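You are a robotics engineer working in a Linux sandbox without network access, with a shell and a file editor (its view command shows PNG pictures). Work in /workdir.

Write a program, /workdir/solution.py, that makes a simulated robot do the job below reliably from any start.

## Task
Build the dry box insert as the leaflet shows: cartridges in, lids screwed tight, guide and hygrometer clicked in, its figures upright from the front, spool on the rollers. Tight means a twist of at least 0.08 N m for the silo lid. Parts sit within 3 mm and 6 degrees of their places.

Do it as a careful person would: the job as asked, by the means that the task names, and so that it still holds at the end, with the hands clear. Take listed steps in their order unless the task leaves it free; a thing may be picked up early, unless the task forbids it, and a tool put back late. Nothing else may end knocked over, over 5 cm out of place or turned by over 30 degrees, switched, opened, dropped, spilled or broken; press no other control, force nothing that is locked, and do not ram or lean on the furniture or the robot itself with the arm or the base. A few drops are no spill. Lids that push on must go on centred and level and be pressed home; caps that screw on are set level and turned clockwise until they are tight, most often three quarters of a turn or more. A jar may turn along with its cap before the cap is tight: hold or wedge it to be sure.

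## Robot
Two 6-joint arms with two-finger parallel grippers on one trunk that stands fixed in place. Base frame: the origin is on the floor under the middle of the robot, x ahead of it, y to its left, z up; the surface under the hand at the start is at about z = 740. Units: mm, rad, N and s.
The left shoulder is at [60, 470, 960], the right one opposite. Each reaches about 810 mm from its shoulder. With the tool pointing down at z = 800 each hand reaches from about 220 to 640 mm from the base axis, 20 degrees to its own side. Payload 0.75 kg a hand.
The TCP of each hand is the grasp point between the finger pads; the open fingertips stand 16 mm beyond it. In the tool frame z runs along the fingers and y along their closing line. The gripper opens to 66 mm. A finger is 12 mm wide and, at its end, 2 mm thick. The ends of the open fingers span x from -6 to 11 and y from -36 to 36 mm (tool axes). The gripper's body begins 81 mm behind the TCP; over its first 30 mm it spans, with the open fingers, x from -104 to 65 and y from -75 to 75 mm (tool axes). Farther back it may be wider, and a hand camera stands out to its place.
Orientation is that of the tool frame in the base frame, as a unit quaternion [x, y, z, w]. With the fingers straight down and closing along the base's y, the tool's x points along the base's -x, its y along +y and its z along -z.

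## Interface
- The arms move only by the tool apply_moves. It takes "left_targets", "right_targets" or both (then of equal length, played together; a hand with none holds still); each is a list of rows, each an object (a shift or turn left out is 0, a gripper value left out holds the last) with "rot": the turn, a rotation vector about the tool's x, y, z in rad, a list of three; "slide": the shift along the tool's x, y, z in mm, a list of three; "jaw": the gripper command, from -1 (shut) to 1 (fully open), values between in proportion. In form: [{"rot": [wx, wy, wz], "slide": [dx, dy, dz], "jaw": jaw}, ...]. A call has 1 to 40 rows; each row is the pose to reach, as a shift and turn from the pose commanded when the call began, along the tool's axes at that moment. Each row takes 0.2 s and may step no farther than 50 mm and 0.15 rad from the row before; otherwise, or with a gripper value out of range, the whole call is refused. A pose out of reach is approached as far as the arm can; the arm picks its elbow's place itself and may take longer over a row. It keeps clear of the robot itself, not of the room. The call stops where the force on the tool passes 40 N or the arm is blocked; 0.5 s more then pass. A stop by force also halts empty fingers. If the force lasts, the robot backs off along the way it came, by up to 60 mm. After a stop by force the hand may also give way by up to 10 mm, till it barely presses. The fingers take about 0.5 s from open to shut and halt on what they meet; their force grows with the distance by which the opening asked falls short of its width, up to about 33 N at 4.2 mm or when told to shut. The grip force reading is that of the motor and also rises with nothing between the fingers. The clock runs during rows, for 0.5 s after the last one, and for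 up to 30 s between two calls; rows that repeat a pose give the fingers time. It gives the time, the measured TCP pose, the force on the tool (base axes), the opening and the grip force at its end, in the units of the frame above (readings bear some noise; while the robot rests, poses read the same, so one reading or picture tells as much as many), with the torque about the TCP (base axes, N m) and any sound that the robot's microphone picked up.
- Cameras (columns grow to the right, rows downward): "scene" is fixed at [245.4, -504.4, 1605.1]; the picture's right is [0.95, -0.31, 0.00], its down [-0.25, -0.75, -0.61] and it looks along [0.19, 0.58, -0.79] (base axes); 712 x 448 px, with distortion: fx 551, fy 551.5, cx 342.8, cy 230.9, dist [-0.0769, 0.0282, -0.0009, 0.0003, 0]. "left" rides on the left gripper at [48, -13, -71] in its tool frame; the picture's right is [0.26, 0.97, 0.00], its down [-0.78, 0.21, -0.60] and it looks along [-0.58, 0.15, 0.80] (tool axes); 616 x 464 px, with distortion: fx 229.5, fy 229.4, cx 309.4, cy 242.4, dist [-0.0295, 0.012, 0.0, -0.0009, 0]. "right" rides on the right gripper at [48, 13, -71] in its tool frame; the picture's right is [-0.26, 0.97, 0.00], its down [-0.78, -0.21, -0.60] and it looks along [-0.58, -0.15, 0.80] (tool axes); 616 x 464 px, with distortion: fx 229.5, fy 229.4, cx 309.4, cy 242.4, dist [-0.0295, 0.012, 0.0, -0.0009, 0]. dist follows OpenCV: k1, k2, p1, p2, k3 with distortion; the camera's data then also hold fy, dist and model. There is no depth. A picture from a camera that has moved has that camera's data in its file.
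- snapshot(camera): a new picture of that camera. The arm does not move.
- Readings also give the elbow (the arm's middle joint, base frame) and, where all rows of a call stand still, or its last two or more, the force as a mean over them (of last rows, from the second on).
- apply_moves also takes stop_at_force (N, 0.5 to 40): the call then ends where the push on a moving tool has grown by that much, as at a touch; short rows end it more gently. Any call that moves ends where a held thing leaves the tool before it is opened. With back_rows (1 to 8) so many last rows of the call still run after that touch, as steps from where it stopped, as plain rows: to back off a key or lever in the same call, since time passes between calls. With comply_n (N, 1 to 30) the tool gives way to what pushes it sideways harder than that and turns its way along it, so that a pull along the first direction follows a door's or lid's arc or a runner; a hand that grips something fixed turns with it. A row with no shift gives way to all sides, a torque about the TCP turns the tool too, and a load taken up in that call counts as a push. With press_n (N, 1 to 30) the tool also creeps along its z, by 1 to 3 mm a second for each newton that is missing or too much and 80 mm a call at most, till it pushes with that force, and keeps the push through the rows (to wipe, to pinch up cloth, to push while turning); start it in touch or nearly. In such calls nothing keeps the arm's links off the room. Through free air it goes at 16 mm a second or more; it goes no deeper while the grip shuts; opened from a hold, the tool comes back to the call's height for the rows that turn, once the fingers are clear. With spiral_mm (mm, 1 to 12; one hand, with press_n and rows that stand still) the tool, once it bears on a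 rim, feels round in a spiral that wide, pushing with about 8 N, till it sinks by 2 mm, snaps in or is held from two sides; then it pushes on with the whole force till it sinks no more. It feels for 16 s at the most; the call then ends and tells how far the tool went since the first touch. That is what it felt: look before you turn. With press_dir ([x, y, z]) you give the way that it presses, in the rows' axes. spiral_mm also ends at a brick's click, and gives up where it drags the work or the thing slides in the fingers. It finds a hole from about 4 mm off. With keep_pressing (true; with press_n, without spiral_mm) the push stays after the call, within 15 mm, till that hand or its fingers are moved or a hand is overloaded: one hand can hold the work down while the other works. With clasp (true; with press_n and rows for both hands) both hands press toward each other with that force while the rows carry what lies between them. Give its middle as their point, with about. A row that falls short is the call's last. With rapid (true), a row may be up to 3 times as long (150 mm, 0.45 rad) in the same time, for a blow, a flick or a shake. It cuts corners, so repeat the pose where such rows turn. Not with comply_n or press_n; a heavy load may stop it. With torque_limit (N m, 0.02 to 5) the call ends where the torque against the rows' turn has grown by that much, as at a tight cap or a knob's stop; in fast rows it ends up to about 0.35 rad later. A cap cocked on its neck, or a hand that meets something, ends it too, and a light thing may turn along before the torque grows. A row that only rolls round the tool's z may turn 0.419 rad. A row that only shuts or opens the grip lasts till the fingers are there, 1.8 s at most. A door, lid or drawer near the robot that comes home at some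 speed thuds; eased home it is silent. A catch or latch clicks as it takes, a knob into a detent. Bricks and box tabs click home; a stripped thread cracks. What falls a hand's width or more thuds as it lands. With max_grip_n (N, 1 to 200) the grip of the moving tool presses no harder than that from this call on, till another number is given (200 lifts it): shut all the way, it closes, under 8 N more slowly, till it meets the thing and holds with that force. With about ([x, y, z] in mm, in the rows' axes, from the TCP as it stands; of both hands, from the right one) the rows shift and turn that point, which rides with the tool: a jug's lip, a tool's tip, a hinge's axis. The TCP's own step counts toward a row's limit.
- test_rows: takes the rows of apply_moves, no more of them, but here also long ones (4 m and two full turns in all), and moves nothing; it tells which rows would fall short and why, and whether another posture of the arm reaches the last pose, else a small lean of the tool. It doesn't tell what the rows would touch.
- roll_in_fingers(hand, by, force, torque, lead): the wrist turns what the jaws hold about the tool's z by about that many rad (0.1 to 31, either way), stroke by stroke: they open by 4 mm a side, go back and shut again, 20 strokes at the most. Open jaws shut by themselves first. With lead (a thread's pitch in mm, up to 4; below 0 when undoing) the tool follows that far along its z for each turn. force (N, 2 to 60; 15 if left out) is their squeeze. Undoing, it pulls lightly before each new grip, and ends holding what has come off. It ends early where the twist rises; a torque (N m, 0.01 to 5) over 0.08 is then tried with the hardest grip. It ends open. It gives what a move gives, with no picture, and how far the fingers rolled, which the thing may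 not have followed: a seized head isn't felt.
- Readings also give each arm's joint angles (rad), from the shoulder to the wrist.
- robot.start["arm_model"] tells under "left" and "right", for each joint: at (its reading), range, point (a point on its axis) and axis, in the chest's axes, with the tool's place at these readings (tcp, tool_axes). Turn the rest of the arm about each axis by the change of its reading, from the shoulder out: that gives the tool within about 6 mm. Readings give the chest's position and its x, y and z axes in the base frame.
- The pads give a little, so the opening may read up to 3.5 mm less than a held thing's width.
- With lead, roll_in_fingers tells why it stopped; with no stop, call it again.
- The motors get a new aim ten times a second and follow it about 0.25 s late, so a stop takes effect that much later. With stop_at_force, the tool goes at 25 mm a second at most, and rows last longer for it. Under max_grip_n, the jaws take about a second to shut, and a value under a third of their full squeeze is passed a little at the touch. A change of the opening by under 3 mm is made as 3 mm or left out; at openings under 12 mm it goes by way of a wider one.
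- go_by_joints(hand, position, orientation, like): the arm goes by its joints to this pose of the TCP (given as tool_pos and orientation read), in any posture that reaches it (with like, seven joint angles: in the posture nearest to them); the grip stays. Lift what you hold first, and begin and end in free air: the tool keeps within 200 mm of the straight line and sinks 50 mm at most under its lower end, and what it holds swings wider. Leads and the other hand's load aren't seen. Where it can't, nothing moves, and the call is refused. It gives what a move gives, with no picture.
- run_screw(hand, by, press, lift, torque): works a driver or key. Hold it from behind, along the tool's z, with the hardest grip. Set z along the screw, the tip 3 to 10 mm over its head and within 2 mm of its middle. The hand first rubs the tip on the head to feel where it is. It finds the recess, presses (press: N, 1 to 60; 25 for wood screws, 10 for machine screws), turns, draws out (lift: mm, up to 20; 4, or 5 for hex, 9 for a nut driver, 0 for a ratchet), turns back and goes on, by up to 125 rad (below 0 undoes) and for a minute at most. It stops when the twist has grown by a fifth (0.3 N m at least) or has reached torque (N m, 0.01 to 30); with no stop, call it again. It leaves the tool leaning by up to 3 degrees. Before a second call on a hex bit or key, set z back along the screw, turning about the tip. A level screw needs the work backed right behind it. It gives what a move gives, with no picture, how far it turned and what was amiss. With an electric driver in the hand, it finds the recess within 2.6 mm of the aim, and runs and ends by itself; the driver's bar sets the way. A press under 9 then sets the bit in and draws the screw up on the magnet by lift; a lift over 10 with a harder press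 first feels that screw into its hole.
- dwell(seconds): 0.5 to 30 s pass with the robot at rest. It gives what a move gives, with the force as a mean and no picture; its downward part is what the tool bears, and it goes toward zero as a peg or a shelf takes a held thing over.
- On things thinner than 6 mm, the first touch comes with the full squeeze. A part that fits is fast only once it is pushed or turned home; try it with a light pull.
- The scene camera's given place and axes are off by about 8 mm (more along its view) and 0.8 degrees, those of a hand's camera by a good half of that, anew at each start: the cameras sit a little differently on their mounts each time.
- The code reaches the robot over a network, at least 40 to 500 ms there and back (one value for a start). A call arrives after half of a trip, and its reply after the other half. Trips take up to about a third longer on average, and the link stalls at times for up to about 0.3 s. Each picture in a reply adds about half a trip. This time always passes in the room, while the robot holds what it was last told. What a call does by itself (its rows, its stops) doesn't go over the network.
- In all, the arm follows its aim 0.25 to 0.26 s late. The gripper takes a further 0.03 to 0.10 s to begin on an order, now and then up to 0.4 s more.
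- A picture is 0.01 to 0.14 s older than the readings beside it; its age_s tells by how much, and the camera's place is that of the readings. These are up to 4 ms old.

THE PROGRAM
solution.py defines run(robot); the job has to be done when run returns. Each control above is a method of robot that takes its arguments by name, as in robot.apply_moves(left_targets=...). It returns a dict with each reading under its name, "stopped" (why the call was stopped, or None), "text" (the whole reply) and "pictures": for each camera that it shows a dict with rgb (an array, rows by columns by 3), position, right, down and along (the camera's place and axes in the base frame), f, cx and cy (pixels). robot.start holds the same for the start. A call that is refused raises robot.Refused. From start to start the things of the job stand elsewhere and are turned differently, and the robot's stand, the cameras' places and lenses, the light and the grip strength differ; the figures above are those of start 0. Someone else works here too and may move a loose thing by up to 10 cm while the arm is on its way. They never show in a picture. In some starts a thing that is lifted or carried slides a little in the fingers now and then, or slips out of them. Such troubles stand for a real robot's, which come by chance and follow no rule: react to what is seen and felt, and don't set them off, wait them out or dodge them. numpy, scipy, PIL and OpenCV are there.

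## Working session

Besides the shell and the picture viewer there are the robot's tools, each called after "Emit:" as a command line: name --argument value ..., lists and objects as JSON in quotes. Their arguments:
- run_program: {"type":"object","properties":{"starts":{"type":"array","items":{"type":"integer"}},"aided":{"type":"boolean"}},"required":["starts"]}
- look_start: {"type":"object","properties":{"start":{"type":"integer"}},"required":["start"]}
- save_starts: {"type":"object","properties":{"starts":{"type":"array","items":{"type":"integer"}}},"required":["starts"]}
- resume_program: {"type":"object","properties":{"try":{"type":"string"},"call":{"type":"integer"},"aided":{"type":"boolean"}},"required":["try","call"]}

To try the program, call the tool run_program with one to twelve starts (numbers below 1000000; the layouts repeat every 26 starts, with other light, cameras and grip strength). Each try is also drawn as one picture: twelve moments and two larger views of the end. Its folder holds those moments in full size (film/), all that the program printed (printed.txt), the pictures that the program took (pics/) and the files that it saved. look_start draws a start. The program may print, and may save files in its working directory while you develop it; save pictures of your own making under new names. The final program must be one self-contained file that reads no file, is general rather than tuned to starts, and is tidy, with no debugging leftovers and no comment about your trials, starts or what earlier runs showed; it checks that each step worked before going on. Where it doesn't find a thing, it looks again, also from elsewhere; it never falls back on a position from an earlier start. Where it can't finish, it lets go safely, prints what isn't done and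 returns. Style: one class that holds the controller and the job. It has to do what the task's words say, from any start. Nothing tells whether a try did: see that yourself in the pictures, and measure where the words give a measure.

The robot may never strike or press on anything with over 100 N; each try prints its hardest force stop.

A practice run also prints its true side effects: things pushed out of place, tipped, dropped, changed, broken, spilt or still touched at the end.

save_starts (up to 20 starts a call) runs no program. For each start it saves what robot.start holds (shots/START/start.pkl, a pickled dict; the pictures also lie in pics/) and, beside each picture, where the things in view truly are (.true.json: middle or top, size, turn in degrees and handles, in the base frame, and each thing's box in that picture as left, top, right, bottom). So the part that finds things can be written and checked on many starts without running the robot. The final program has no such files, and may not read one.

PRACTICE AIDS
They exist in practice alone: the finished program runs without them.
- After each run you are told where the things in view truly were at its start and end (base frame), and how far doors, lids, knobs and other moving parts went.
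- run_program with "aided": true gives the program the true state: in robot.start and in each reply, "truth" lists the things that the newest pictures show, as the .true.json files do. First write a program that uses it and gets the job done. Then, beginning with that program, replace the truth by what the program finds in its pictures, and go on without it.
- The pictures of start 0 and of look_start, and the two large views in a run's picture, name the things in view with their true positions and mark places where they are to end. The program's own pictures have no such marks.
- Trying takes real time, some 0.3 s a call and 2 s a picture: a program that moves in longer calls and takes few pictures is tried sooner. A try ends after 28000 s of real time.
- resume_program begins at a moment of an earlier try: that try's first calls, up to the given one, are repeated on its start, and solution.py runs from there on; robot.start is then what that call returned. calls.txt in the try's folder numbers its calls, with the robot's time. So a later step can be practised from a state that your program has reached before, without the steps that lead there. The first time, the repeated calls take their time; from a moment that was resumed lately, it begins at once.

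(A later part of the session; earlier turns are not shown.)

```bash
cd /workdir && cat src/h_paint* src/m_control* src/n_find*
```

```text
# ---------------------------------------------------------------- colours
# Each kind's range of brightness, of red over green and of blue over green, as logarithms relative
# to the table's own; and the height and the size of the patch that shows it.

PAINTS = {
    "chassis": ((-1.2, -0.25, 0.11), (0.1, 0.1, 0.36), 6, None),
    "roller": ((-0.35, -0.25, 0.09), (1.0, 0.1, 0.36), 22, 9),
    "cartridge": ((-1.6, 0.2, -3.0), (0.2, 1.5, -0.3), 25, 9),
    "lid": ((-1.5, -1.5, 0.5), (0.2, -0.2, 2.0), 18, 12),
    "hygrometer": ((-9.0, -0.3, -0.3), (-1.0, 0.3, 0.3), 12, 13),
    "guide": ((-2.3, -3.0, -0.7), (0.0, -0.4, 0.05), 48, 9),
    "spool": ((-9.0, -0.2, -0.3), (-0.6, 1.0, 2.0), 75, 40),
}
LOOKOUTS = ((400, 250), (570, 250), (480, 70), (480, 430), (300, 100), (660, 80))
CELL = 4.0
CELLS = np.moveaxis(np.mgrid[200:790:CELL, -620:620:CELL], 0, -1)


def from_above(view, camera, height):
    """The logarithm of the picture on the cells of a level plane, and which cells show."""
    points = carry(inverse(camera), np.dstack([CELLS, np.full(CELLS.shape[:2], TABLE + height)]))
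    pixels = project(view, points)
    shows = (pixels > 0).all(-1) & (pixels < view["image"].shape[1::-1]).all(-1) & (points[..., 2] > 10)
    for form, place, _ in view["cover"]:
        back = inverse(place)
        shows[shows] = ~hidden(form, back[:3, 3], carry(back, points[shows]), 3.0)
    return np.log(sample(view["image"], pixels) + 8), shows


def paint_map(view, camera, kind):
    """On the cells: 1 where the kind's colour shows, -1 where another does, 0 where nothing shows."""
    low, high, height, _ = PAINTS[kind]
    colour, shows = from_above(view, camera, height)
    if shows.any():
        colour = colour - np.median(colour[shows], 0)
    tint = np.dstack([colour.mean(-1), colour[..., 0] - colour[..., 1], colour[..., 2] - colour[..., 1]])
    return (shows * np.where(((tint > low) & (tint < high)).all(-1), 1, -1)).astype(np.float32)


def patches(view, camera, kind):
    """The middles of the largest patches of a kind's colour."""
    paint, size = np.maximum(paint_map(view, camera, kind), 0), PAINTS[kind][3] / CELL
    dense = cv2.GaussianBlur(paint, (0, 0), size) - cv2.GaussianBlur(paint, (0, 0), 3 * size)
    peaks = (dense > 0.15) & (dense >= cv2.dilate(dense, np.ones((9, 9))))
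    labels, middles = cv2.connectedComponents((dense > 0.1).astype(np.uint8))[1], []
    for peak in np.argwhere(peaks)[np.argsort(-dense[peaks])[:10]]:
        cells, middle = CELLS[labels == labels[tuple(peak)]], CELLS[tuple(peak)]
        for _ in range(3):
            middle = cells[np.linalg.norm(cells - middle, axis=1) < 1.3 * max(KINDS[kind].radius, 20)].mean(0)
        if np.linalg.norm(camera[:3, 3] - (*middle, TABLE)) < 490 and all(np.hypot(*(middle - one)) > 8 for one in middles):
            middles.append(middle)
    return middles


def chassis_guesses(view, camera):
    """The places at which the chassis' plate covers the most of its colour, the likeliest first."""
    paint = paint_map(view, camera, "chassis")
    around = np.mgrid[-200:201:CELL, -200:201:CELL].reshape(2, -1).T
    found = []
    for yaw in np.radians(np.arange(0, 360, 6)):
        edge = plate_gaps(*(around @ rot(EZ * yaw)[:2, :2]).T)
        stencil = ((edge < 0) - 0.7 * (edge > 10) * (edge < 30)).astype(np.float32).reshape(101, 101)
        score = cv2.filter2D(paint, -1, stencil, borderType=cv2.BORDER_CONSTANT)
        found.append((score.max(), *CELLS.reshape(-1, 2)[score.argmax()], yaw))
    found = np.array(found)
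    peaks = found[(found[:, 0] >= np.roll(found[:, 0], 1)) & (found[:, 0] > np.roll(found[:, 0], -1))]
    return [flat(x, y, TABLE, yaw) for _, x, y, yaw in peaks[np.argsort(-peaks[:, 0])[:3]]]


def figures_up(view, place):
    """The hygrometer's place, turned so that the large figures of its display lie toward its y."""
    band = np.array([(x, y, DISPLAY) for x in (-11, -9.5, -8, -6.5, 6.5, 8, 9.5, 11) for y in (3, 4, 5, 6)])
    upper, lower = (sample(view["image"], project(view, carry(place, band * (1, side, 1)))).mean() for side in (1, -1))
    return place if upper < lower else place @ flat(0, 0, 0, np.pi)


# ---------------------------------------------------------------- the controller and the job

class Builder:
    def __init__(self, robot):
        self.robot, self.ready, self.snapped = robot, False, False
        start = robot.start
        chest = pose(start["chest position"], np.array(start["chest axes"]).T)
        self.arms = {hand: make_arm(start["arm_model"][hand], chest) for hand in HANDS}
        self.note(start)
        for number, (hand, arm) in enumerate(self.arms.items()):
            arm.aim, arm.lag, arm.way, arm.strain = arm.joints.copy(), LAG.copy(), np.zeros(6), np.zeros(6)
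            arm.lost, arm.load, arm.held, arm.weight, arm.jaw = True, None, None, 0.0, 1.0
            arm.slot = slice(15 * number, 15 * number + 15)
            arm.mount = inverse(forward(arm, arm.joints)[0]) @ make_view(start["pictures"][hand])["given"]
            arm.looked = arm.joints.copy()
        # One Kalman filter holds the errors of both arms and the chassis' x, y and yaw.
        self.state = np.zeros(33)
        self.spread = np.diag(np.r_[ARM_DOUBT, ARM_DOUBT, 1, 1, 1] ** 2)
        self.forms = {kind: make() for kind, make in SHAPES.items()}
        self.body = SimpleNamespace(kind="chassis", place=np.eye(4), state="seated", seat=np.eye(4))
        self.things, self.holders = [self.body], []
        self.steps = [(kind, seat) for kind, spec in KINDS.items() for seat in spec.seats]

    # ------------------------------------------------------------ moving

    def note(self, reply):
        self.reply = reply
        self.snapped = self.snapped or "snap" in (reply.get("heard") or "")
        for hand, arm in self.arms.items():
            joints = np.array(reply[hand + "_joint angles"])[JOINTS]
            tool, rates = forward(arm, joints)
            miss = reply[hand + "_tool_pos"] - tool[:3, 3]
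            arm.joints = joints + rates[:3].T @ np.linalg.solve(rates[:3] @ rates[:3].T + 1e4 * np.eye(3), miss)
            arm.opening = reply[hand + "_opening"]

    def tool(self, hand):
        arm = self.arms[hand]
        return true_tool(arm, arm.joints, self.state[arm.slot])

    def joints(self, hand, tool):
        arm = self.arms[hand]
        return joints_for(arm, tool, self.state[arm.slot])

    def send(self, hand, aims, **options):
        """Gives the joints these aims, one a row. Tells why the robot stopped, if it did."""
        arm = self.arms[hand]
        poses = [forward(arm, arm.aim)[0]]
        for aim in aims:
            step = gap(poses[-1], forward(arm, aim)[0])
            count = int(max(np.linalg.norm(step[:3]) / 48, np.linalg.norm(step[3:]) / 0.14)) + 1
            poses += [poses[-1] @ nudge(step * k / count) for k in range(1, count + 1)]
        for first in range(0, len(poses) - 1, 40):
            steps = [gap(poses[first], one) for one in poses[first + 1:first + 41]]
            rows = [{"slide": step[:3].tolist(), "rot": step[3:].tolist(), "jaw": arm.jaw} for step in steps]
            self.note(self.robot.apply_moves(**{hand + "_targets": rows}, **options))
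            if self.reply["stopped"]:
                break
        arm.aim = aims[-1]
        if self.reply["stopped"] or "press_n" in options or "out of reach" in self.reply["text"]:
            self.lose_aim(hand)
        if arm.load and arm.jaw == -1 and arm.opening < KINDS[arm.load.kind].width - 8:
            raise RuntimeError(f"the {arm.load.kind} has slipped out of the fingers")
        return self.reply["stopped"]

    def lose_aim(self, hand):
        """The robot has shifted the commanded pose by itself: the next free move will tell where to."""
        arm = self.arms[hand]
        arm.aim, arm.strain, arm.lost = arm.joints.copy(), np.zeros(6), True

    @staticmethod
    def lag(arm, tool):
        return (arm.lag.mean(0) + arm.way * (arm.lag[0] - arm.lag[1]) / 2) * lag_scale(arm, tool)

    def follow(self, hand, tools, push=0.0, free=True, **options):
        """Leads the tool through these poses, aiming ahead of each joint by its friction and its load.
        A downward push (N) is built up on the way."""
        arm = self.arms[hand]
        path = [self.joints(hand, tool) for tool in tools]
        before, at, aim, aims = arm.joints, arm.joints, arm.aim - arm.strain, []
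        strain = forward(arm, path[-1])[1][2] * (arm.weight - push) / 1000 / STIFFNESS
        for tool, joints, share in zip(tools, path, np.linspace(0, 1, len(path) + 1)[1:]):
            going = np.abs(joints - at) > 0.0007
            arm.way = np.where(going, np.sign(joints - at), arm.way)
            at = np.where(going, joints, at)
            aim = np.where(going, joints - self.lag(arm, tool), aim)
            aims.append(aim + share * strain + (1 - share) * arm.strain)
        arm.strain = strain
        stopped = self.send(hand, aims + aims[-1:], **options)
        if free and not push and not stopped:
            surprise = np.where(np.abs(at - before) > 0.004, arm.joints - arm.aim + strain - self.lag(arm, tools[-1]), 0)
            if arm.lost:
                arm.aim = arm.aim + surprise
            else:
                arm.lag += np.clip(surprise, -0.01, 0.01) * np.where(arm.way == np.array([[1], [-1]]), 0.15, 0.05)
        return stopped

    def route(self, hand, target, corners=(), speed=1.0):
        """Tool poses along straight lines through the corners to a pose, easing in and out. The tool
        turns about the vertical in the sense that its roll joint allows."""
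        arm = self.arms[hand]
        start = self.tool(hand)
        change = self.joints(hand, target) - arm.joints
        spin = sum(forward(arm, arm.joints + share * change)[1][5] @ change for share in (0.1, 0.3, 0.5, 0.7, 0.9)) / 5
        turn = target[:3, :3] @ start[:3, :3].T
        yaw = spin + wrap(np.arctan2(turn[1, 0] - turn[0, 1], turn[0, 0] + turn[1, 1]) - spin)
        tilt = rot_vector(rot(-EZ * yaw) @ turn)
        points = np.array([start[:3, 3], *corners, target[:3, 3]])
        marks = np.r_[0, np.cumsum(np.linalg.norm(np.diff(points, axis=0), axis=1) + 1e-6)]
        span = max(marks[-1] / 40, np.hypot(yaw, np.linalg.norm(tilt)) / 0.13) / speed
        shares = np.sin(np.linspace(0, np.pi / 2, int(span + 1.5 * np.sqrt(span)) + 2)[1:]) ** 2
        return [pose([np.interp(share * marks[-1], marks, points[:, k]) for k in range(3)],
                     rot(EZ * yaw * share) @ rot(tilt * share) @ start[:3, :3]) for share in shares]

    def move(self, hand, target, corners=(), speed=1.0, **options):
        return self.follow(hand, self.route(hand, target, corners, speed), **options)

    def swing(self, hand, target):
        """Goes to a pose by the joints, as is needed where the wrist has to bend the other way."""
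        arm = self.arms[hand]
        arm.way = np.zeros(6)
        joints = self.joints(hand, target) - self.lag(arm, target)
        tool = forward(arm, joints)[0]
        self.note(self.robot.go_by_joints(hand=hand, position=tool[:3, 3].tolist(), like=np.insert(joints, 2, 0).tolist(),
                                          orientation=Rotation.from_matrix(tool[:3, :3]).as_quat().tolist()))
        arm.aim, arm.strain, arm.lost = joints, np.zeros(6), False

    def grip(self, hand, opening, **options):
        arm = self.arms[hand]
        arm.jaw = float(np.clip(opening / 33 - 1, -1, 1))
        self.send(hand, [arm.aim], **options)
        return arm.opening

    # ------------------------------------------------------------ seeing

    def look(self, hand):
        arm = self.arms[hand]
        view = make_view(self.robot.snapshot(camera=hand)["pictures"][hand])
        view.update(hand=hand, joints=arm.joints, cover=[(fingers_shape(arm.opening)[1], inverse(arm.mount), 1.5)])
        # The step at the tool stands for flex that changes as the arm moves.
        keep = np.ones(33)
        keep[arm.slot][9:] = np.exp(-np.linalg.norm(arm.joints - arm.looked) / 1.5)
        fresh = np.zeros(33)
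        fresh[arm.slot] = ARM_DOUBT ** 2
        self.state *= keep
        self.spread = self.spread * np.outer(keep, keep) + np.diag(fresh * (1 - keep ** 2))
        arm.looked = arm.joints
        return view

    def camera(self, view, state=None):
        arm = self.arms[view["hand"]]
        return true_tool(arm, view["joints"], (self.state if state is None else state)[arm.slot]) @ arm.mount

    def chassis(self, state=None):
        x, y, yaw = (self.state if state is None else state)[30:]
        return flat(x, y, TABLE, yaw)

    def put_chassis(self, place, shift, turn):
        self.state[30:] = *place[:2, 3], heading(place[:3, 0])
        self.spread[30:] = self.spread[:, 30:] = 0
        self.spread[30:, 30:] = np.diag([shift, shift, turn]) ** 2
        self.place_seated()

    def place_seated(self):
        for thing in self.having("seated"):
            thing.place = self.chassis() @ thing.seat

    def having(self, state, kind=None):
        return [one for one in self.things if one.state == state and kind in (None, one.kind)]

    def forget(self, thing):
        self.things = [one for one in self.things if one is not thing]

    def find_mount(self, hand):
        """Finds where the camera sits on the hand from the open fingers in its picture."""
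        arm = self.arms[hand]
        view = dict(self.look(hand), cover=[])
        form, given = fingers_shape(arm.opening)[0], inverse(arm.mount)
        fits = []
        for shift in [(0, 0, 0), *(5 * np.eye(3)), *(-5 * np.eye(3))]:
            start = slide_shape(view, form, given @ pose(shift), 30)[0]
            fits.append(fit_shape(view, form, start, [4, 4, 4, 0.008, 0.008, 0.008],
                                  reaches=(16, 12, 8, 6, 4, 3, 2, 2), prior=given))
        best = max(fits, key=lambda fit: fit["count"])
        if best["share"] > 0.7:
            arm.mount = inverse(best["place"])
        return best["share"] > 0.7

    def cover(self, view, but=None):
        """The things that may hide something in a picture."""
        arm, back = self.arms[view["hand"]], inverse(self.camera(view))
        places = [(one, inverse(arm.mount) @ arm.held if one is arm.load else back @ one.place)
                  for one in self.things if one is not but and (one.state != "held" or one is arm.load)]
        return [(self.forms[one.kind], place, 1.0) for one, place in places]

    def see_chassis(self, view, start=None):
        """Fits the chassis near where it is believed to be and learns from it. Tells whether it was there."""
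        def shown(state):
            return inverse(self.camera(view, state)) @ self.chassis(state)

        form, prior, cover = self.forms["chassis"], shown(self.state), self.cover(view, self.body)
        steps = np.diag(np.sqrt(np.diag(self.spread))) / 100
        rates = np.array([gap(prior, shown(self.state + step)) / step.sum() for step in steps]).T
        doubt = rates @ self.spread @ rates.T + np.diag([0.15, 0.15, 0.2, 0.0015, 0.0015, 0.0007]) ** 2
        fit = fit_shape(view, form, prior if start is None else start, doubt, cover, (4, 3, 2, 2), prior)
        if fit["share"] < 0.7:
            start = slide_shape(view, form, prior, 30, cover)[0]
            other = fit_shape(view, form, start, doubt, cover, (12, 8, 8, 6, 4, 3, 2, 2), prior)
            fit = max(fit, other, key=lambda one: one["count"])
        step = gap(prior, fit["place"])
        if fit["share"] < 0.5 or fit["count"] < 60 or step @ np.linalg.solve(doubt, step) > 80:
            return False
        gain = self.spread @ rates.T @ np.linalg.inv(doubt)
        self.state = self.state + gain @ step
        self.state = self.state + gain @ gap(shown(self.state), fit["place"])
        left = np.linalg.inv(np.linalg.inv(doubt) + fit["info"] / 2)
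        self.spread = self.spread - gain @ (doubt - left) @ gain.T
        self.place_seated()
        return True

    def see(self, view, thing, shift=6.0, turn=0.1, play=None):
        """Fits a thing near where it is believed to be. Tells whether it was there."""
        camera, form = self.camera(view), self.forms[thing.kind]
        prior, cover = inverse(camera) @ thing.place, self.cover(view, thing)
        doubt = doubt_at(thing.place, shift, *(play or KINDS[thing.kind].play), turn)
        fit = fit_shape(view, form, prior, doubt, cover, (5, 4, 3, 2, 2))
        if fit["share"] < 0.8:
            start = slide_shape(view, form, prior, int(np.clip(3 * shift * view["f"] / prior[2, 3], 6, 40)), cover)[0]
            fit = max(fit, fit_shape(view, form, start, doubt, cover, (8, 6, 4, 3, 2, 2), prior),
                      key=lambda one: one["count"])
        if fit["share"] < 0.5 or fit["count"] < 18:
            return False
        thing.place = camera @ (figures_up(view, fit["place"]) if thing.kind == "hygrometer" else fit["place"])
        return True

    def see_load(self, view):
        """Fits the held thing in its own hand's picture. Tells whether it was there."""
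        arm = self.arms[view["hand"]]
        prior = inverse(arm.mount) @ arm.held
        axes = np.kron(np.eye(2), arm.held[:3, :3])
        doubt = axes.T @ np.diag([2, 0.4, 2, 0.01, 0.04, 0.02]) ** 2 @ axes
        form = self.forms.get("held " + arm.load.kind, self.forms[arm.load.kind])
        fit = max((fit_shape(view, form, prior, doubt * scale, (), reaches)
                   for scale, reaches in ((1, (5, 4, 3, 2, 2)), (6, (20, 16, 12, 8, 6, 4, 3, 2, 2)))),
                  key=lambda one: one["count"])
        if fit["share"] < 0.5 or fit["count"] < 25:
            return False
        arm.held = arm.mount @ fit["place"]
        return True

    # ------------------------------------------------------------ finding

    def find_chassis(self, view):
        """Fits the chassis wherever it shows in a picture. Tells whether it does."""
        if self.see_chassis(view):
            return True
        back, fits = inverse(self.camera(view)), []
        for guess in chassis_guesses(view, self.camera(view)):
            cover = [(self.forms[one.kind], back @ guess @ one.seat, 1.0) for one in self.having("seated")[1:]]
            start = slide_shape(view, self.forms["chassis"], back @ guess, 12, cover)[0]
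            fits.append(fit_shape(view, self.forms["chassis"], start, [30, 30, 20, 0.07, 0.07, 0.1], cover,
                                  (12, 10, 8, 8, 6, 6, 4, 3, 2, 2)))
        fit = max(fits, key=lambda one: one["count"], default={"share": 0})
        if fit["share"] < 0.5 or fit["count"] < 150:
            return False
        if self.see_chassis(view, fit["place"]):
            return True
        self.put_chassis(self.camera(view) @ fit["place"], 30, 0.2)
        return self.see_chassis(view, fit["place"])

    def look_at(self, hand, point, distance, turn=0, pitch=20):
        """A picture of a point on the table, or from where the hand is if it can't get to see that point."""
        self.use(hand)
        tool = self.viewpoint(hand, np.array([*point[:2], TABLE + 20]), distance, turn, pitch)
        if tool is not None:
            self.travel(hand, tool)
        return self.look(hand)

    def seek_chassis(self, hand):
        side = 1 if hand == "left" else -1
        for point in (self.state[30:32], (470, 0), (400, 150), (400, -150), (580, 0)):
            for turn in (20, -20):
                if self.find_chassis(self.look_at(hand, point, 390, side * turn)):
                    return
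        raise RuntimeError("the chassis is not to be seen")

    def check_chassis(self, hand):
        """Looks at the chassis from where the hand is, or else from elsewhere. Tells whether the hand could stay."""
        view = self.look(hand)
        if self.arms[hand].load:
            self.see_load(view)
        if self.find_chassis(view):
            return True
        self.seek_chassis(hand)
        return False

    def spot(self, view, kind):
        """The places of all the things of a kind that stand free in a picture."""
        camera, form, spec, places = self.camera(view), self.forms[kind], KINDS[kind], []
        back = inverse(camera)
        cover = [(self.forms[one.kind], back @ one.place, 1.0) for one in self.things
                 if one.state == "seated" or one.state == "loose" and one.kind != kind]
        for x, y in patches(view, camera, kind):
            reach = int(np.clip(1.3 * PAINTS[kind][3] * view["f"] / np.linalg.norm(camera[:3, 3] - (x, y, TABLE)), 6, 40))
            starts = [slide_shape(view, form, back @ flat(x, y, TABLE + spec.perch, yaw) @ spec.stance, reach, cover)
                      for yaw in np.arange(spec.turns) * np.pi / spec.turns]
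            fits = []
            for start, _ in sorted(starts, key=lambda one: -one[1])[:3]:
                prior = standing(kind, camera @ start)
                doubt = doubt_at(prior, 15, spec.play[0] + 1, max(spec.play[1], 0.02), 0.3)
                fits.append(fit_shape(view, form, start, doubt, cover, (5, 4, 3, 3, 2, 2), back @ prior))
            fit = max(fits, key=lambda one: one["count"])
            if fit["share"] > 0.62 and fit["count"] > 35 and share_shown(view, form, fit["place"], cover) > 0.6:
                place = camera @ (figures_up(view, fit["place"]) if kind == "hygrometer" else fit["place"])
                places.append(place if kind == "roller" else standing(kind, place))
        return places

    def survey(self, view):
        """Brings the list of loose things up to date with a picture."""
        back = inverse(self.camera(view))
        for kind in reversed(KINDS):
            if not self.wanted(kind):
                continue
            form, seen = self.forms[kind], []
            for place in self.spot(view, kind):
                same = [one for one in self.things if one.kind == kind and np.linalg.norm((one.place - place)[:2, 3]) < 25]
                if not same:
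                    same = [SimpleNamespace(kind=kind, state="loose")]
                    self.things += same
                if same[0].state == "loose":
                    same[0].place = place
                    seen.append(same[0])
            for one in self.having("loose", kind):
                if (all(one is not other for other in seen) and np.linalg.norm((back @ one.place)[:3, 3]) < 400
                        and share_shown(view, form, back @ one.place, self.cover(view, one)) > 0.9
                        and not self.see(view, one, 10)):
                    self.forget(one)

    def wanted(self, kind):
        return sum(step[0] == kind for step in self.steps)

    def search(self, hand, counts, first=()):
        """Looks round, first at the points given, until so many loose things of each kind are known."""
        lookouts = [(hand, point, 0) for point in first]
        for one in (hand, HANDS[hand == "left"]):
            side = 1 if one == "left" else -1
            lookouts += [(one, (x, y * side), turn) for turn in (0, -40 * side) for x, y in LOOKOUTS]
        for number, (one, point, turn) in enumerate(lookouts):
            if number >= len(first) and all(len(self.having("loose", kind)) >= count for kind, count in counts.items()):
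                return
            self.survey(self.look_at(one, point, 330, turn))
```

```bash
cd /workdir && cat src/n_handle* src/o_stand* src/p_pick*
```

```text
    # ------------------------------------------------------------ keeping clear

    def room(self, points, skip=()):
        """How far the nearest of these points is from the table, the robot's stand and the things."""
        gaps = [points[:, 2].min() - TABLE + 6, np.maximum(points[:, 0] - 190, points[:, 2] - 845).min()]
        return min(gaps + [distance_to(self.forms[one.kind], carry(inverse(one.place), points)).min()
                           for one in self.things if one.state != "held" and all(one is not other for other in skip)])

    def hand_and_load(self, hand):
        """Points on the outside of the gripper and of what it holds, in the tool's axes."""
        arm = self.arms[hand]
        points = hand_points(max(arm.opening, 33 * (arm.jaw + 1)))
        if arm.load:
            return np.vstack([points, carry(arm.held, self.forms[arm.load.kind]["edges"][::4, :3])])
        return points

    def effort(self, hand, tool, reach_limit=REACH):
        """A cost for the arm's posture at a pose; infinite where it can't take it."""
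        arm = self.arms[hand]
        reach = np.linalg.norm(wrist_reach(arm, tool))
        if reach > reach_limit:
            return np.inf
        joints = self.joints(hand, tool)
        if (np.minimum(joints - arm.limits[0], arm.limits[1] - joints) < JOINT_MARGINS).any() or abs(joints[4]) < 0.25:
            return np.inf
        return (max(reach - 560, 0) ** 2 / 200 + 0.5 * joints[5] ** 2 + 30 * max(0.55 - abs(joints[4]), 0)
                + joints[3] ** 2 + (joints[3] - arm.joints[3]) ** 2)

    def viewpoint(self, hand, point, distance, turn=0, pitch=20):
        """An easy tool pose from which the hand's camera sees a point from that far. It looks about
        turn degrees to the left of the way from its shoulder, with the fingers tipped by about pitch."""
        arm, options = self.arms[hand], []
        outward = heading(point - arm.points[1])
        for left in range(-120, 121, 15):
            for tipped in range(0, 41, 10):
                for ahead in (0.2, 0.35, 0.5):
                    axes = pointing(outward + np.radians(left), np.radians(tipped))
                    tool = pose(point - axes @ (arm.mount[:3, 3] + distance * unit((-ahead, 0, 1))), axes)
                    cost = 0.1 * abs(left - turn) + 0.2 * abs(tipped - pitch) + 20 * ahead
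                    options.append((cost + self.effort(hand, tool), tool))
        for cost, tool in sorted(options, key=lambda one: one[0]):
            if cost < np.inf and tool[0, 3] > 230 and self.room(carry(tool, hand_points(66))) > 20:
                return tool
        return None

    def travel(self, hand, target):
        """Takes the hand and its load to a pose, rising as far as the things on the way ask."""
        arm = self.arms[hand]
        if arm.lost:
            self.swing(hand, self.tool(hand))
        if arm.joints[4] * self.joints(hand, target)[4] < 0:
            self.move(hand, pose((*self.tool(hand)[:2, 3], max(self.tool(hand)[2, 3], 980)), self.tool(hand)[:3, :3]))
            self.swing(hand, pose((*target[:2, 3], max(target[2, 3], 1000)), target[:3, :3]))
        start, points = self.tool(hand), self.hand_and_load(hand)
        enough = min(14, *(self.room(carry(end, points)) - 2 for end in (start, target)))
        for rise in (None, 0, 15, 30, 50, 75, 100, 140):
            top = max(start[2, 3], target[2, 3]) + (rise or 0)
            corners = [] if rise is None else [(*end[:2, 3], top) for end in (start, target)]
            if self.room(np.vstack([carry(tool, points) for tool in self.route(hand, target, corners, 0.5)])) > enough:
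                break
        return self.move(hand, target, corners, 0.7 if arm.load else 1.0)

    def park(self, hand):
        side = 1 if hand == "left" else -1
        place = pose((300, 520 * side, 980), pointing(0.3 * side))
        if np.linalg.norm(self.tool(hand)[:3, 3] - place[:3, 3]) > 50:
            self.travel(hand, place)

    def use(self, hand):
        """Gets the other hand out of the way."""
        self.park(HANDS[hand == "left"])
        return self.arms[hand]

    # ------------------------------------------------------------ standing the chassis within reach

    def discs(self, skip=None):
        return self.holders + [(*one.place[:2, 3], KINDS[one.kind].radius) for one in self.having("loose") if one is not skip]

    def seat_tools(self, kind, seat):
        """Tool poses in the chassis' axes from which a step can be done, each with a cost."""
        for spool in self.having("loose", "spool") if kind == "spool" else ():
            options = self.open_grasps("left", spool)
            if options:
                return [(tool, cost - options[0][0]) for cost, grasp in options
                        for tool in landings(kind, inverse(grasp) @ spool.place, seat)]
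        return grasps(kind, seat)[:None if KINDS[kind].hand == "left" else 1]

    def spare(self, kind, seat, places):
        """How much reach is left for a step, with the chassis at each of these places."""
        arm = self.arms[KINDS[kind].hand]
        return np.max([spare_reach(arm, places @ tool) - 3 * cost for tool, cost in self.seat_tools(kind, seat)], 0)

    def plan_way(self):
        """The way to a stand at which the next step can be done, and as many after it as may be."""
        discs = self.discs()

        def toll(stands):
            places = stand_poses(stands)
            spare = np.max([spare_reach(arm, places @ pose((x, 0, 30), DOWN))
                            for arm in self.arms.values() for x in (-SILO_X, SILO_X)], 0)
            return 1 + np.maximum(25 - chassis_gaps(stands, discs), 0) ** 2 / 30 + np.maximum(-spare, 0) / 20

        def price(stands):
            places = stand_poses(stands)
            spare = np.array([self.spare(kind, seat, places) for kind, seat in self.steps])
            doable = np.cumprod(spare > 2, 0)
            return (1e5 * (1 - doable[0]) + 1500 * (1 - doable[-1]) + 300 * (1 - doable).sum(0)
                    + (doable * np.maximum(22 - spare, 0) ** 2).sum(0) / 3
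                    + 5 * np.maximum(22 - chassis_gaps(stands, discs), 0) ** 2)

        return cheapest_way(self.state[30:], toll, price)

    def choose_handle(self, way):
        """The hand and the grip, on a bare silo, the guide's socket or a roller's pocket, that get farthest along a way."""
        seated = self.having("seated")
        taken = [(one.kind, one.seat[0, 3]) for one in seated]
        grips = [(*grasp, 37) for x in (-SILO_X, SILO_X) if ("lid", x) not in taken
                 for grasp in grasps_from_above((x, 0, 36), np.radians(np.arange(0, 360, 15)))]
        if ("guide", SOCKET_X) not in taken:
            grips += [(tool, cost + 3, 27) for tool, cost in grasps_from_above((SOCKET_X, 0, 15), (0, np.pi))]
        grips += [(tool, cost + 6, 32) for x in (-POCKET_X, POCKET_X) for y in (-36, 36)
                  for tool, cost in grasps_from_above((x, y, 22), (np.pi / 2, -np.pi / 2))]
        places, options = stand_poses(way), []
        for hand, arm in self.arms.items():
            for grip, cost, width in grips:
                count = np.argmin(np.r_[spare_reach(arm, places @ grip) > 0, False])
                options.append((cost + 0.02 * grip[:2, 3] @ -grip[:2, 0], count, hand, grip, width))
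        best, choice = -np.inf, None
        for cost, count, hand, grip, width in sorted(options, key=lambda one: one[0] - 10 * one[1]):
            if count < 2 or 10 * count - cost < best:
                break
            points, tools, efforts = hand_points(width + 20), places @ grip, []
            if self.room(carry(tools[0], points), [self.body]) < 2:
                continue
            for before, tool in zip([tools[0], *tools], tools[:count]):
                effort = self.effort(hand, tool)
                if (effort == np.inf or np.abs(self.joints(hand, tool) - self.joints(hand, before)).max() > 1
                        or self.room(carry(tool, points), seated) < 6):
                    break
                efforts.append(effort)
            if len(efforts) > 1 and 10 * len(efforts) - cost - max(efforts) > best:
                best, choice = 10 * len(efforts) - cost - max(efforts), (hand, grip, width, places[:len(efforts)])
        return choice

    def drag(self, hand, grip, width, places):
        self.use(hand)
        self.travel(hand, self.chassis() @ grip @ pose((0, 0, -90)))
        self.grip(hand, width + 20)
        for back in (35, 0):
            believed = self.chassis()
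            if not self.check_chassis(hand) or np.linalg.norm(((self.chassis() - believed) @ grip)[:3, 3]) > 20:
                return
            self.move(hand, self.chassis() @ grip @ pose((0, 0, -back)), speed=0.6)
        if abs(self.grip(hand, 0) - width) < 5:
            hold = inverse(self.chassis()) @ self.tool(hand)
            halves = [a @ nudge(gap(a, b) * share) for a, b in zip(places, places[1:]) for share in (0.5, 1)]
            self.follow(hand, [pose(EZ) @ place @ grip for place in halves], free=False)
            self.put_chassis(self.tool(hand) @ inverse(hold), 4, 0.04)
        self.grip(hand, width + 20)
        self.move(hand, self.tool(hand) @ pose((0, 0, -90)))
        self.check_chassis(hand)

    def stand_chassis(self):
        for _ in range(6):
            way = self.plan_way()
            choice = self.choose_handle(way) if len(way) > 1 else None
            if choice is None:
                return
            self.drag(*choice)

    # ------------------------------------------------------------ taking and setting down

    def choose_landing(self, hand, thing, held, goals):
        """The cost and the pose of the easiest tool pose that brings a held thing to one of these goals."""
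        options, points = [(np.inf, None)], hand_points(KINDS[thing.kind].width + 10)
        for tool in [tool for goal in goals for tool in landings(thing.kind, held, goal)]:
            cost = self.effort(hand, tool) + 0.03 * (self.chassis() - tool)[:3, 3] @ tool[:3, 0]
            if cost < min(one[0] for one in options):
                room = self.room(carry(tool, points), [thing])
                options.append((cost + 0.3 * max(6 - room, 0) ** 2 if room > -2 else np.inf, tool))
        return min(options, key=lambda one: one[0])

    def open_grasps(self, hand, thing):
        """The grasps on a thing that the hand can get to, each with a cost, the cheapest first."""
        options, points = [], hand_points(KINDS[thing.kind].wide)
        for tool, cost in grasps(thing.kind, thing.place):
            cost += self.effort(hand, tool)
            if cost < np.inf and self.effort(hand, tool @ pose((0, 0, -60)), REACH + 15) < np.inf:
                room = self.room(np.vstack([carry(tool @ pose((0, 0, -back)), points) for back in (0, 15, 40)]), [thing])
                if room > 0:
                    options.append((cost + 0.15 * max(12 - room, 0) ** 2, tool))
        return sorted(options, key=lambda one: one[0])

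    def choose_grasp(self, hand, thing, goal=None):
        """The cost and the pose of the easiest grasp on a thing; with a goal, of one in which it can be taken there."""
        best = np.inf, None
        for cost, tool in self.open_grasps(hand, thing):
            if cost - 5 >= best[0] or goal is not None and thing.kind == "lid" and tool[2, 2] > -0.999:
                continue
            if goal is not None:
                cost += self.choose_landing(hand, thing, inverse(tool) @ thing.place, [goal])[0]
            if cost < best[0]:
                best = cost, tool
        return best

    def over(self, hand, kind, held, goal):
        """The tool pose nearest to the present one at which a part, held like this, is at its goal."""
        return align(kind, self.tool(hand) @ held, goal) @ inverse(held)

    def pick(self, hand, thing, grasp):
        """Looks again on the way to a grasp, grips and lifts. Tells whether the thing came along."""
        arm, spec, held = self.use(hand), KINDS[thing.kind], inverse(grasp) @ thing.place
        self.travel(hand, grasp @ pose((0, 0, -85)))
        self.grip(hand, spec.wide)
        for back in (40, 0):
            if not self.see(self.look(hand), thing):
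                return self.lose(hand, thing)
            planned, grasp = grasp, self.over(hand, thing.kind, held, thing.place)
            if apart(planned, grasp) > 20:
                return False
            self.move(hand, grasp @ pose((0, 0, -back)), speed=0.6)
        self.see(self.look(hand), thing, 2.0, 0.03)
        if not self.grab(hand, thing):
            return False
        arm.held[1, 3] = held[1, 3]
        lifted = pose(30 * EZ) @ self.tool(hand)
        self.move(hand, lifted, speed=0.6, free=spec.weight < 1)
        if self.tool(hand)[2, 3] < lifted[2, 3] - 15:
            self.heave(hand, lifted)
        return True

    def grab(self, hand, thing):
        """Shuts the fingers on a thing, or backs off if they don't meet it. Tells whether they hold it."""
        arm, spec = self.arms[hand], KINDS[thing.kind]
        if abs(self.grip(hand, 0) - spec.width) > 5:
            self.grip(hand, spec.wide)
            self.move(hand, self.tool(hand) @ pose((0, 0, -85)))
            return False
        arm.load, arm.held, arm.weight, thing.state = thing, inverse(self.tool(hand)) @ thing.place, spec.weight, "held"
        return True

    def heave(self, hand, lifted):
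        """For a load farther out than the shoulder can raise it: the wrist tips it out of its holder,
        and the arm swings it aside and draws it in over the table."""
        arm, start = self.arms[hand], self.tool(hand)
        shoulder, reach = arm.points[1], wrist_reach(arm, start)
        inward = -unit(reach * (1, 1, 0))
        tipped = pivot(shoulder + reach, 0.16 * unit(np.cross(start[:3, 2], EZ))) @ start
        aside = max((pivot(shoulder, EZ * angle) for angle in (-0.19, 0.19)),
                    key=lambda turn: min(self.room(carry(turn @ pose(80 * inward) @ start, self.hand_and_load(hand))), 5)
                    - 0.01 * (turn @ start)[0, 3])
        for target in (tipped, aside @ tipped):
            self.move(hand, target, speed=0.4, free=False)
        for way in (50, 75, 100, 125):
            self.move(hand, aside @ pose(way * inward) @ lifted, speed=0.3, free=False)
            self.note(self.robot.dwell(seconds=2))
            if self.tool(hand)[2, 3] > lifted[2, 3] - 12:
                return
        raise RuntimeError(f"the {arm.load.kind} doesn't rise")

    def lose(self, hand, thing):
        """A thing isn't where it was believed to be: looks for it, first round there."""
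        self.forget(thing)
        self.search(hand, {thing.kind: self.wanted(thing.kind)}, [thing.place[:3, 3]])
        return False

    def take(self, kind, seat):
        """Gets a part of this kind into its hand, held so that it can go to its seat.
        One that can't be gripped so where it stands is first brought nearer."""
        hand = KINDS[kind].hand
        for _ in range(8):
            self.search(hand, {kind: 1})
            for taker, goal in ((hand, self.chassis() @ seat), (hand, None), (HANDS[hand == "left"], None)):
                options = [(*self.choose_grasp(taker, one, goal), one) for one in self.having("loose", kind)]
                _, grasp, thing = min(options, key=lambda one: one[0], default=(np.inf, None, None))
                if grasp is not None:
                    break
            else:
                self.things = [one for one in self.things if one.kind != kind or one.state != "loose"]
                raise RuntimeError(f"no {kind} is to be had")
            if self.pick(taker, thing, grasp):
                if goal is not None:
                    return
                self.set_down(taker)
        raise RuntimeError(f"the {kind} doesn't come into the fingers")

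    def let_go(self, hand):
        arm = self.arms[hand]
        thing = arm.load
        thing.place, thing.state = self.tool(hand) @ arm.held, "loose"
        arm.load, arm.weight = None, 0.0
        self.grip(hand, KINDS[thing.kind].width + 14)
        away = -self.tool(hand)[:3, 2] if thing.kind == "spool" else EZ
        self.move(hand, pose(70 * away) @ self.tool(hand), speed=0.7)
        return thing

    def free_spots(self, hand, thing):
        """Spots on the table, the best first, which this hand reaches and where a thing can be taken from straight above."""
        spots = np.mgrid[260:640:15.0, -600:600:15.0, TABLE:TABLE + 1].reshape(3, -1).T
        gaps = np.min([np.hypot(*(spots[:, :2] - (x, y)).T) - radius for x, y, radius in self.discs(thing)]
                      + [plate_gaps(*carry(inverse(self.chassis()), spots)[:, :2].T)], 0) - KINDS[thing.kind].radius
        cost = np.linalg.norm(spots - thing.place[:3, 3], axis=1) + 10 * np.maximum(55 - gaps, 0)
        for one, reach in ((KINDS[thing.kind].hand, 565), (hand, 690)):
            cost += 30 * np.maximum(np.hypot(*(spots - self.arms[one].points[1])[:, :2].T) - reach, 0)
        return spots[np.argsort(cost)[:60]]

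    def set_down(self, hand):
        arm = self.arms[hand]
        kind = arm.load.kind
        yaws = np.radians(np.arange(0, 360, 15)) if KINDS[kind].turns > 1 else (0,)
        for spot in self.free_spots(hand, arm.load):
            tool = self.choose_landing(hand, arm.load, arm.held, [flat(*spot, yaw) @ KINDS[kind].stance for yaw in yaws])[1]
            if tool is not None:
                goal = flat(*spot, 0) @ pose((0, 0, KINDS[kind].stance[2, 3]), (tool @ arm.held)[:3, :3])
                self.travel(hand, pose(25 * EZ) @ tool)
                self.see_load(self.look(hand))
                self.move(hand, self.over(hand, kind, arm.held, pose(-EZ) @ goal), speed=0.5, push=5.0)
                thing = self.let_go(hand)
                thing.place = pose(-KINDS[kind].perch * EZ) @ standing(kind, thing.place)
                return
        raise RuntimeError(f"there is no room to set the {kind} down")
```

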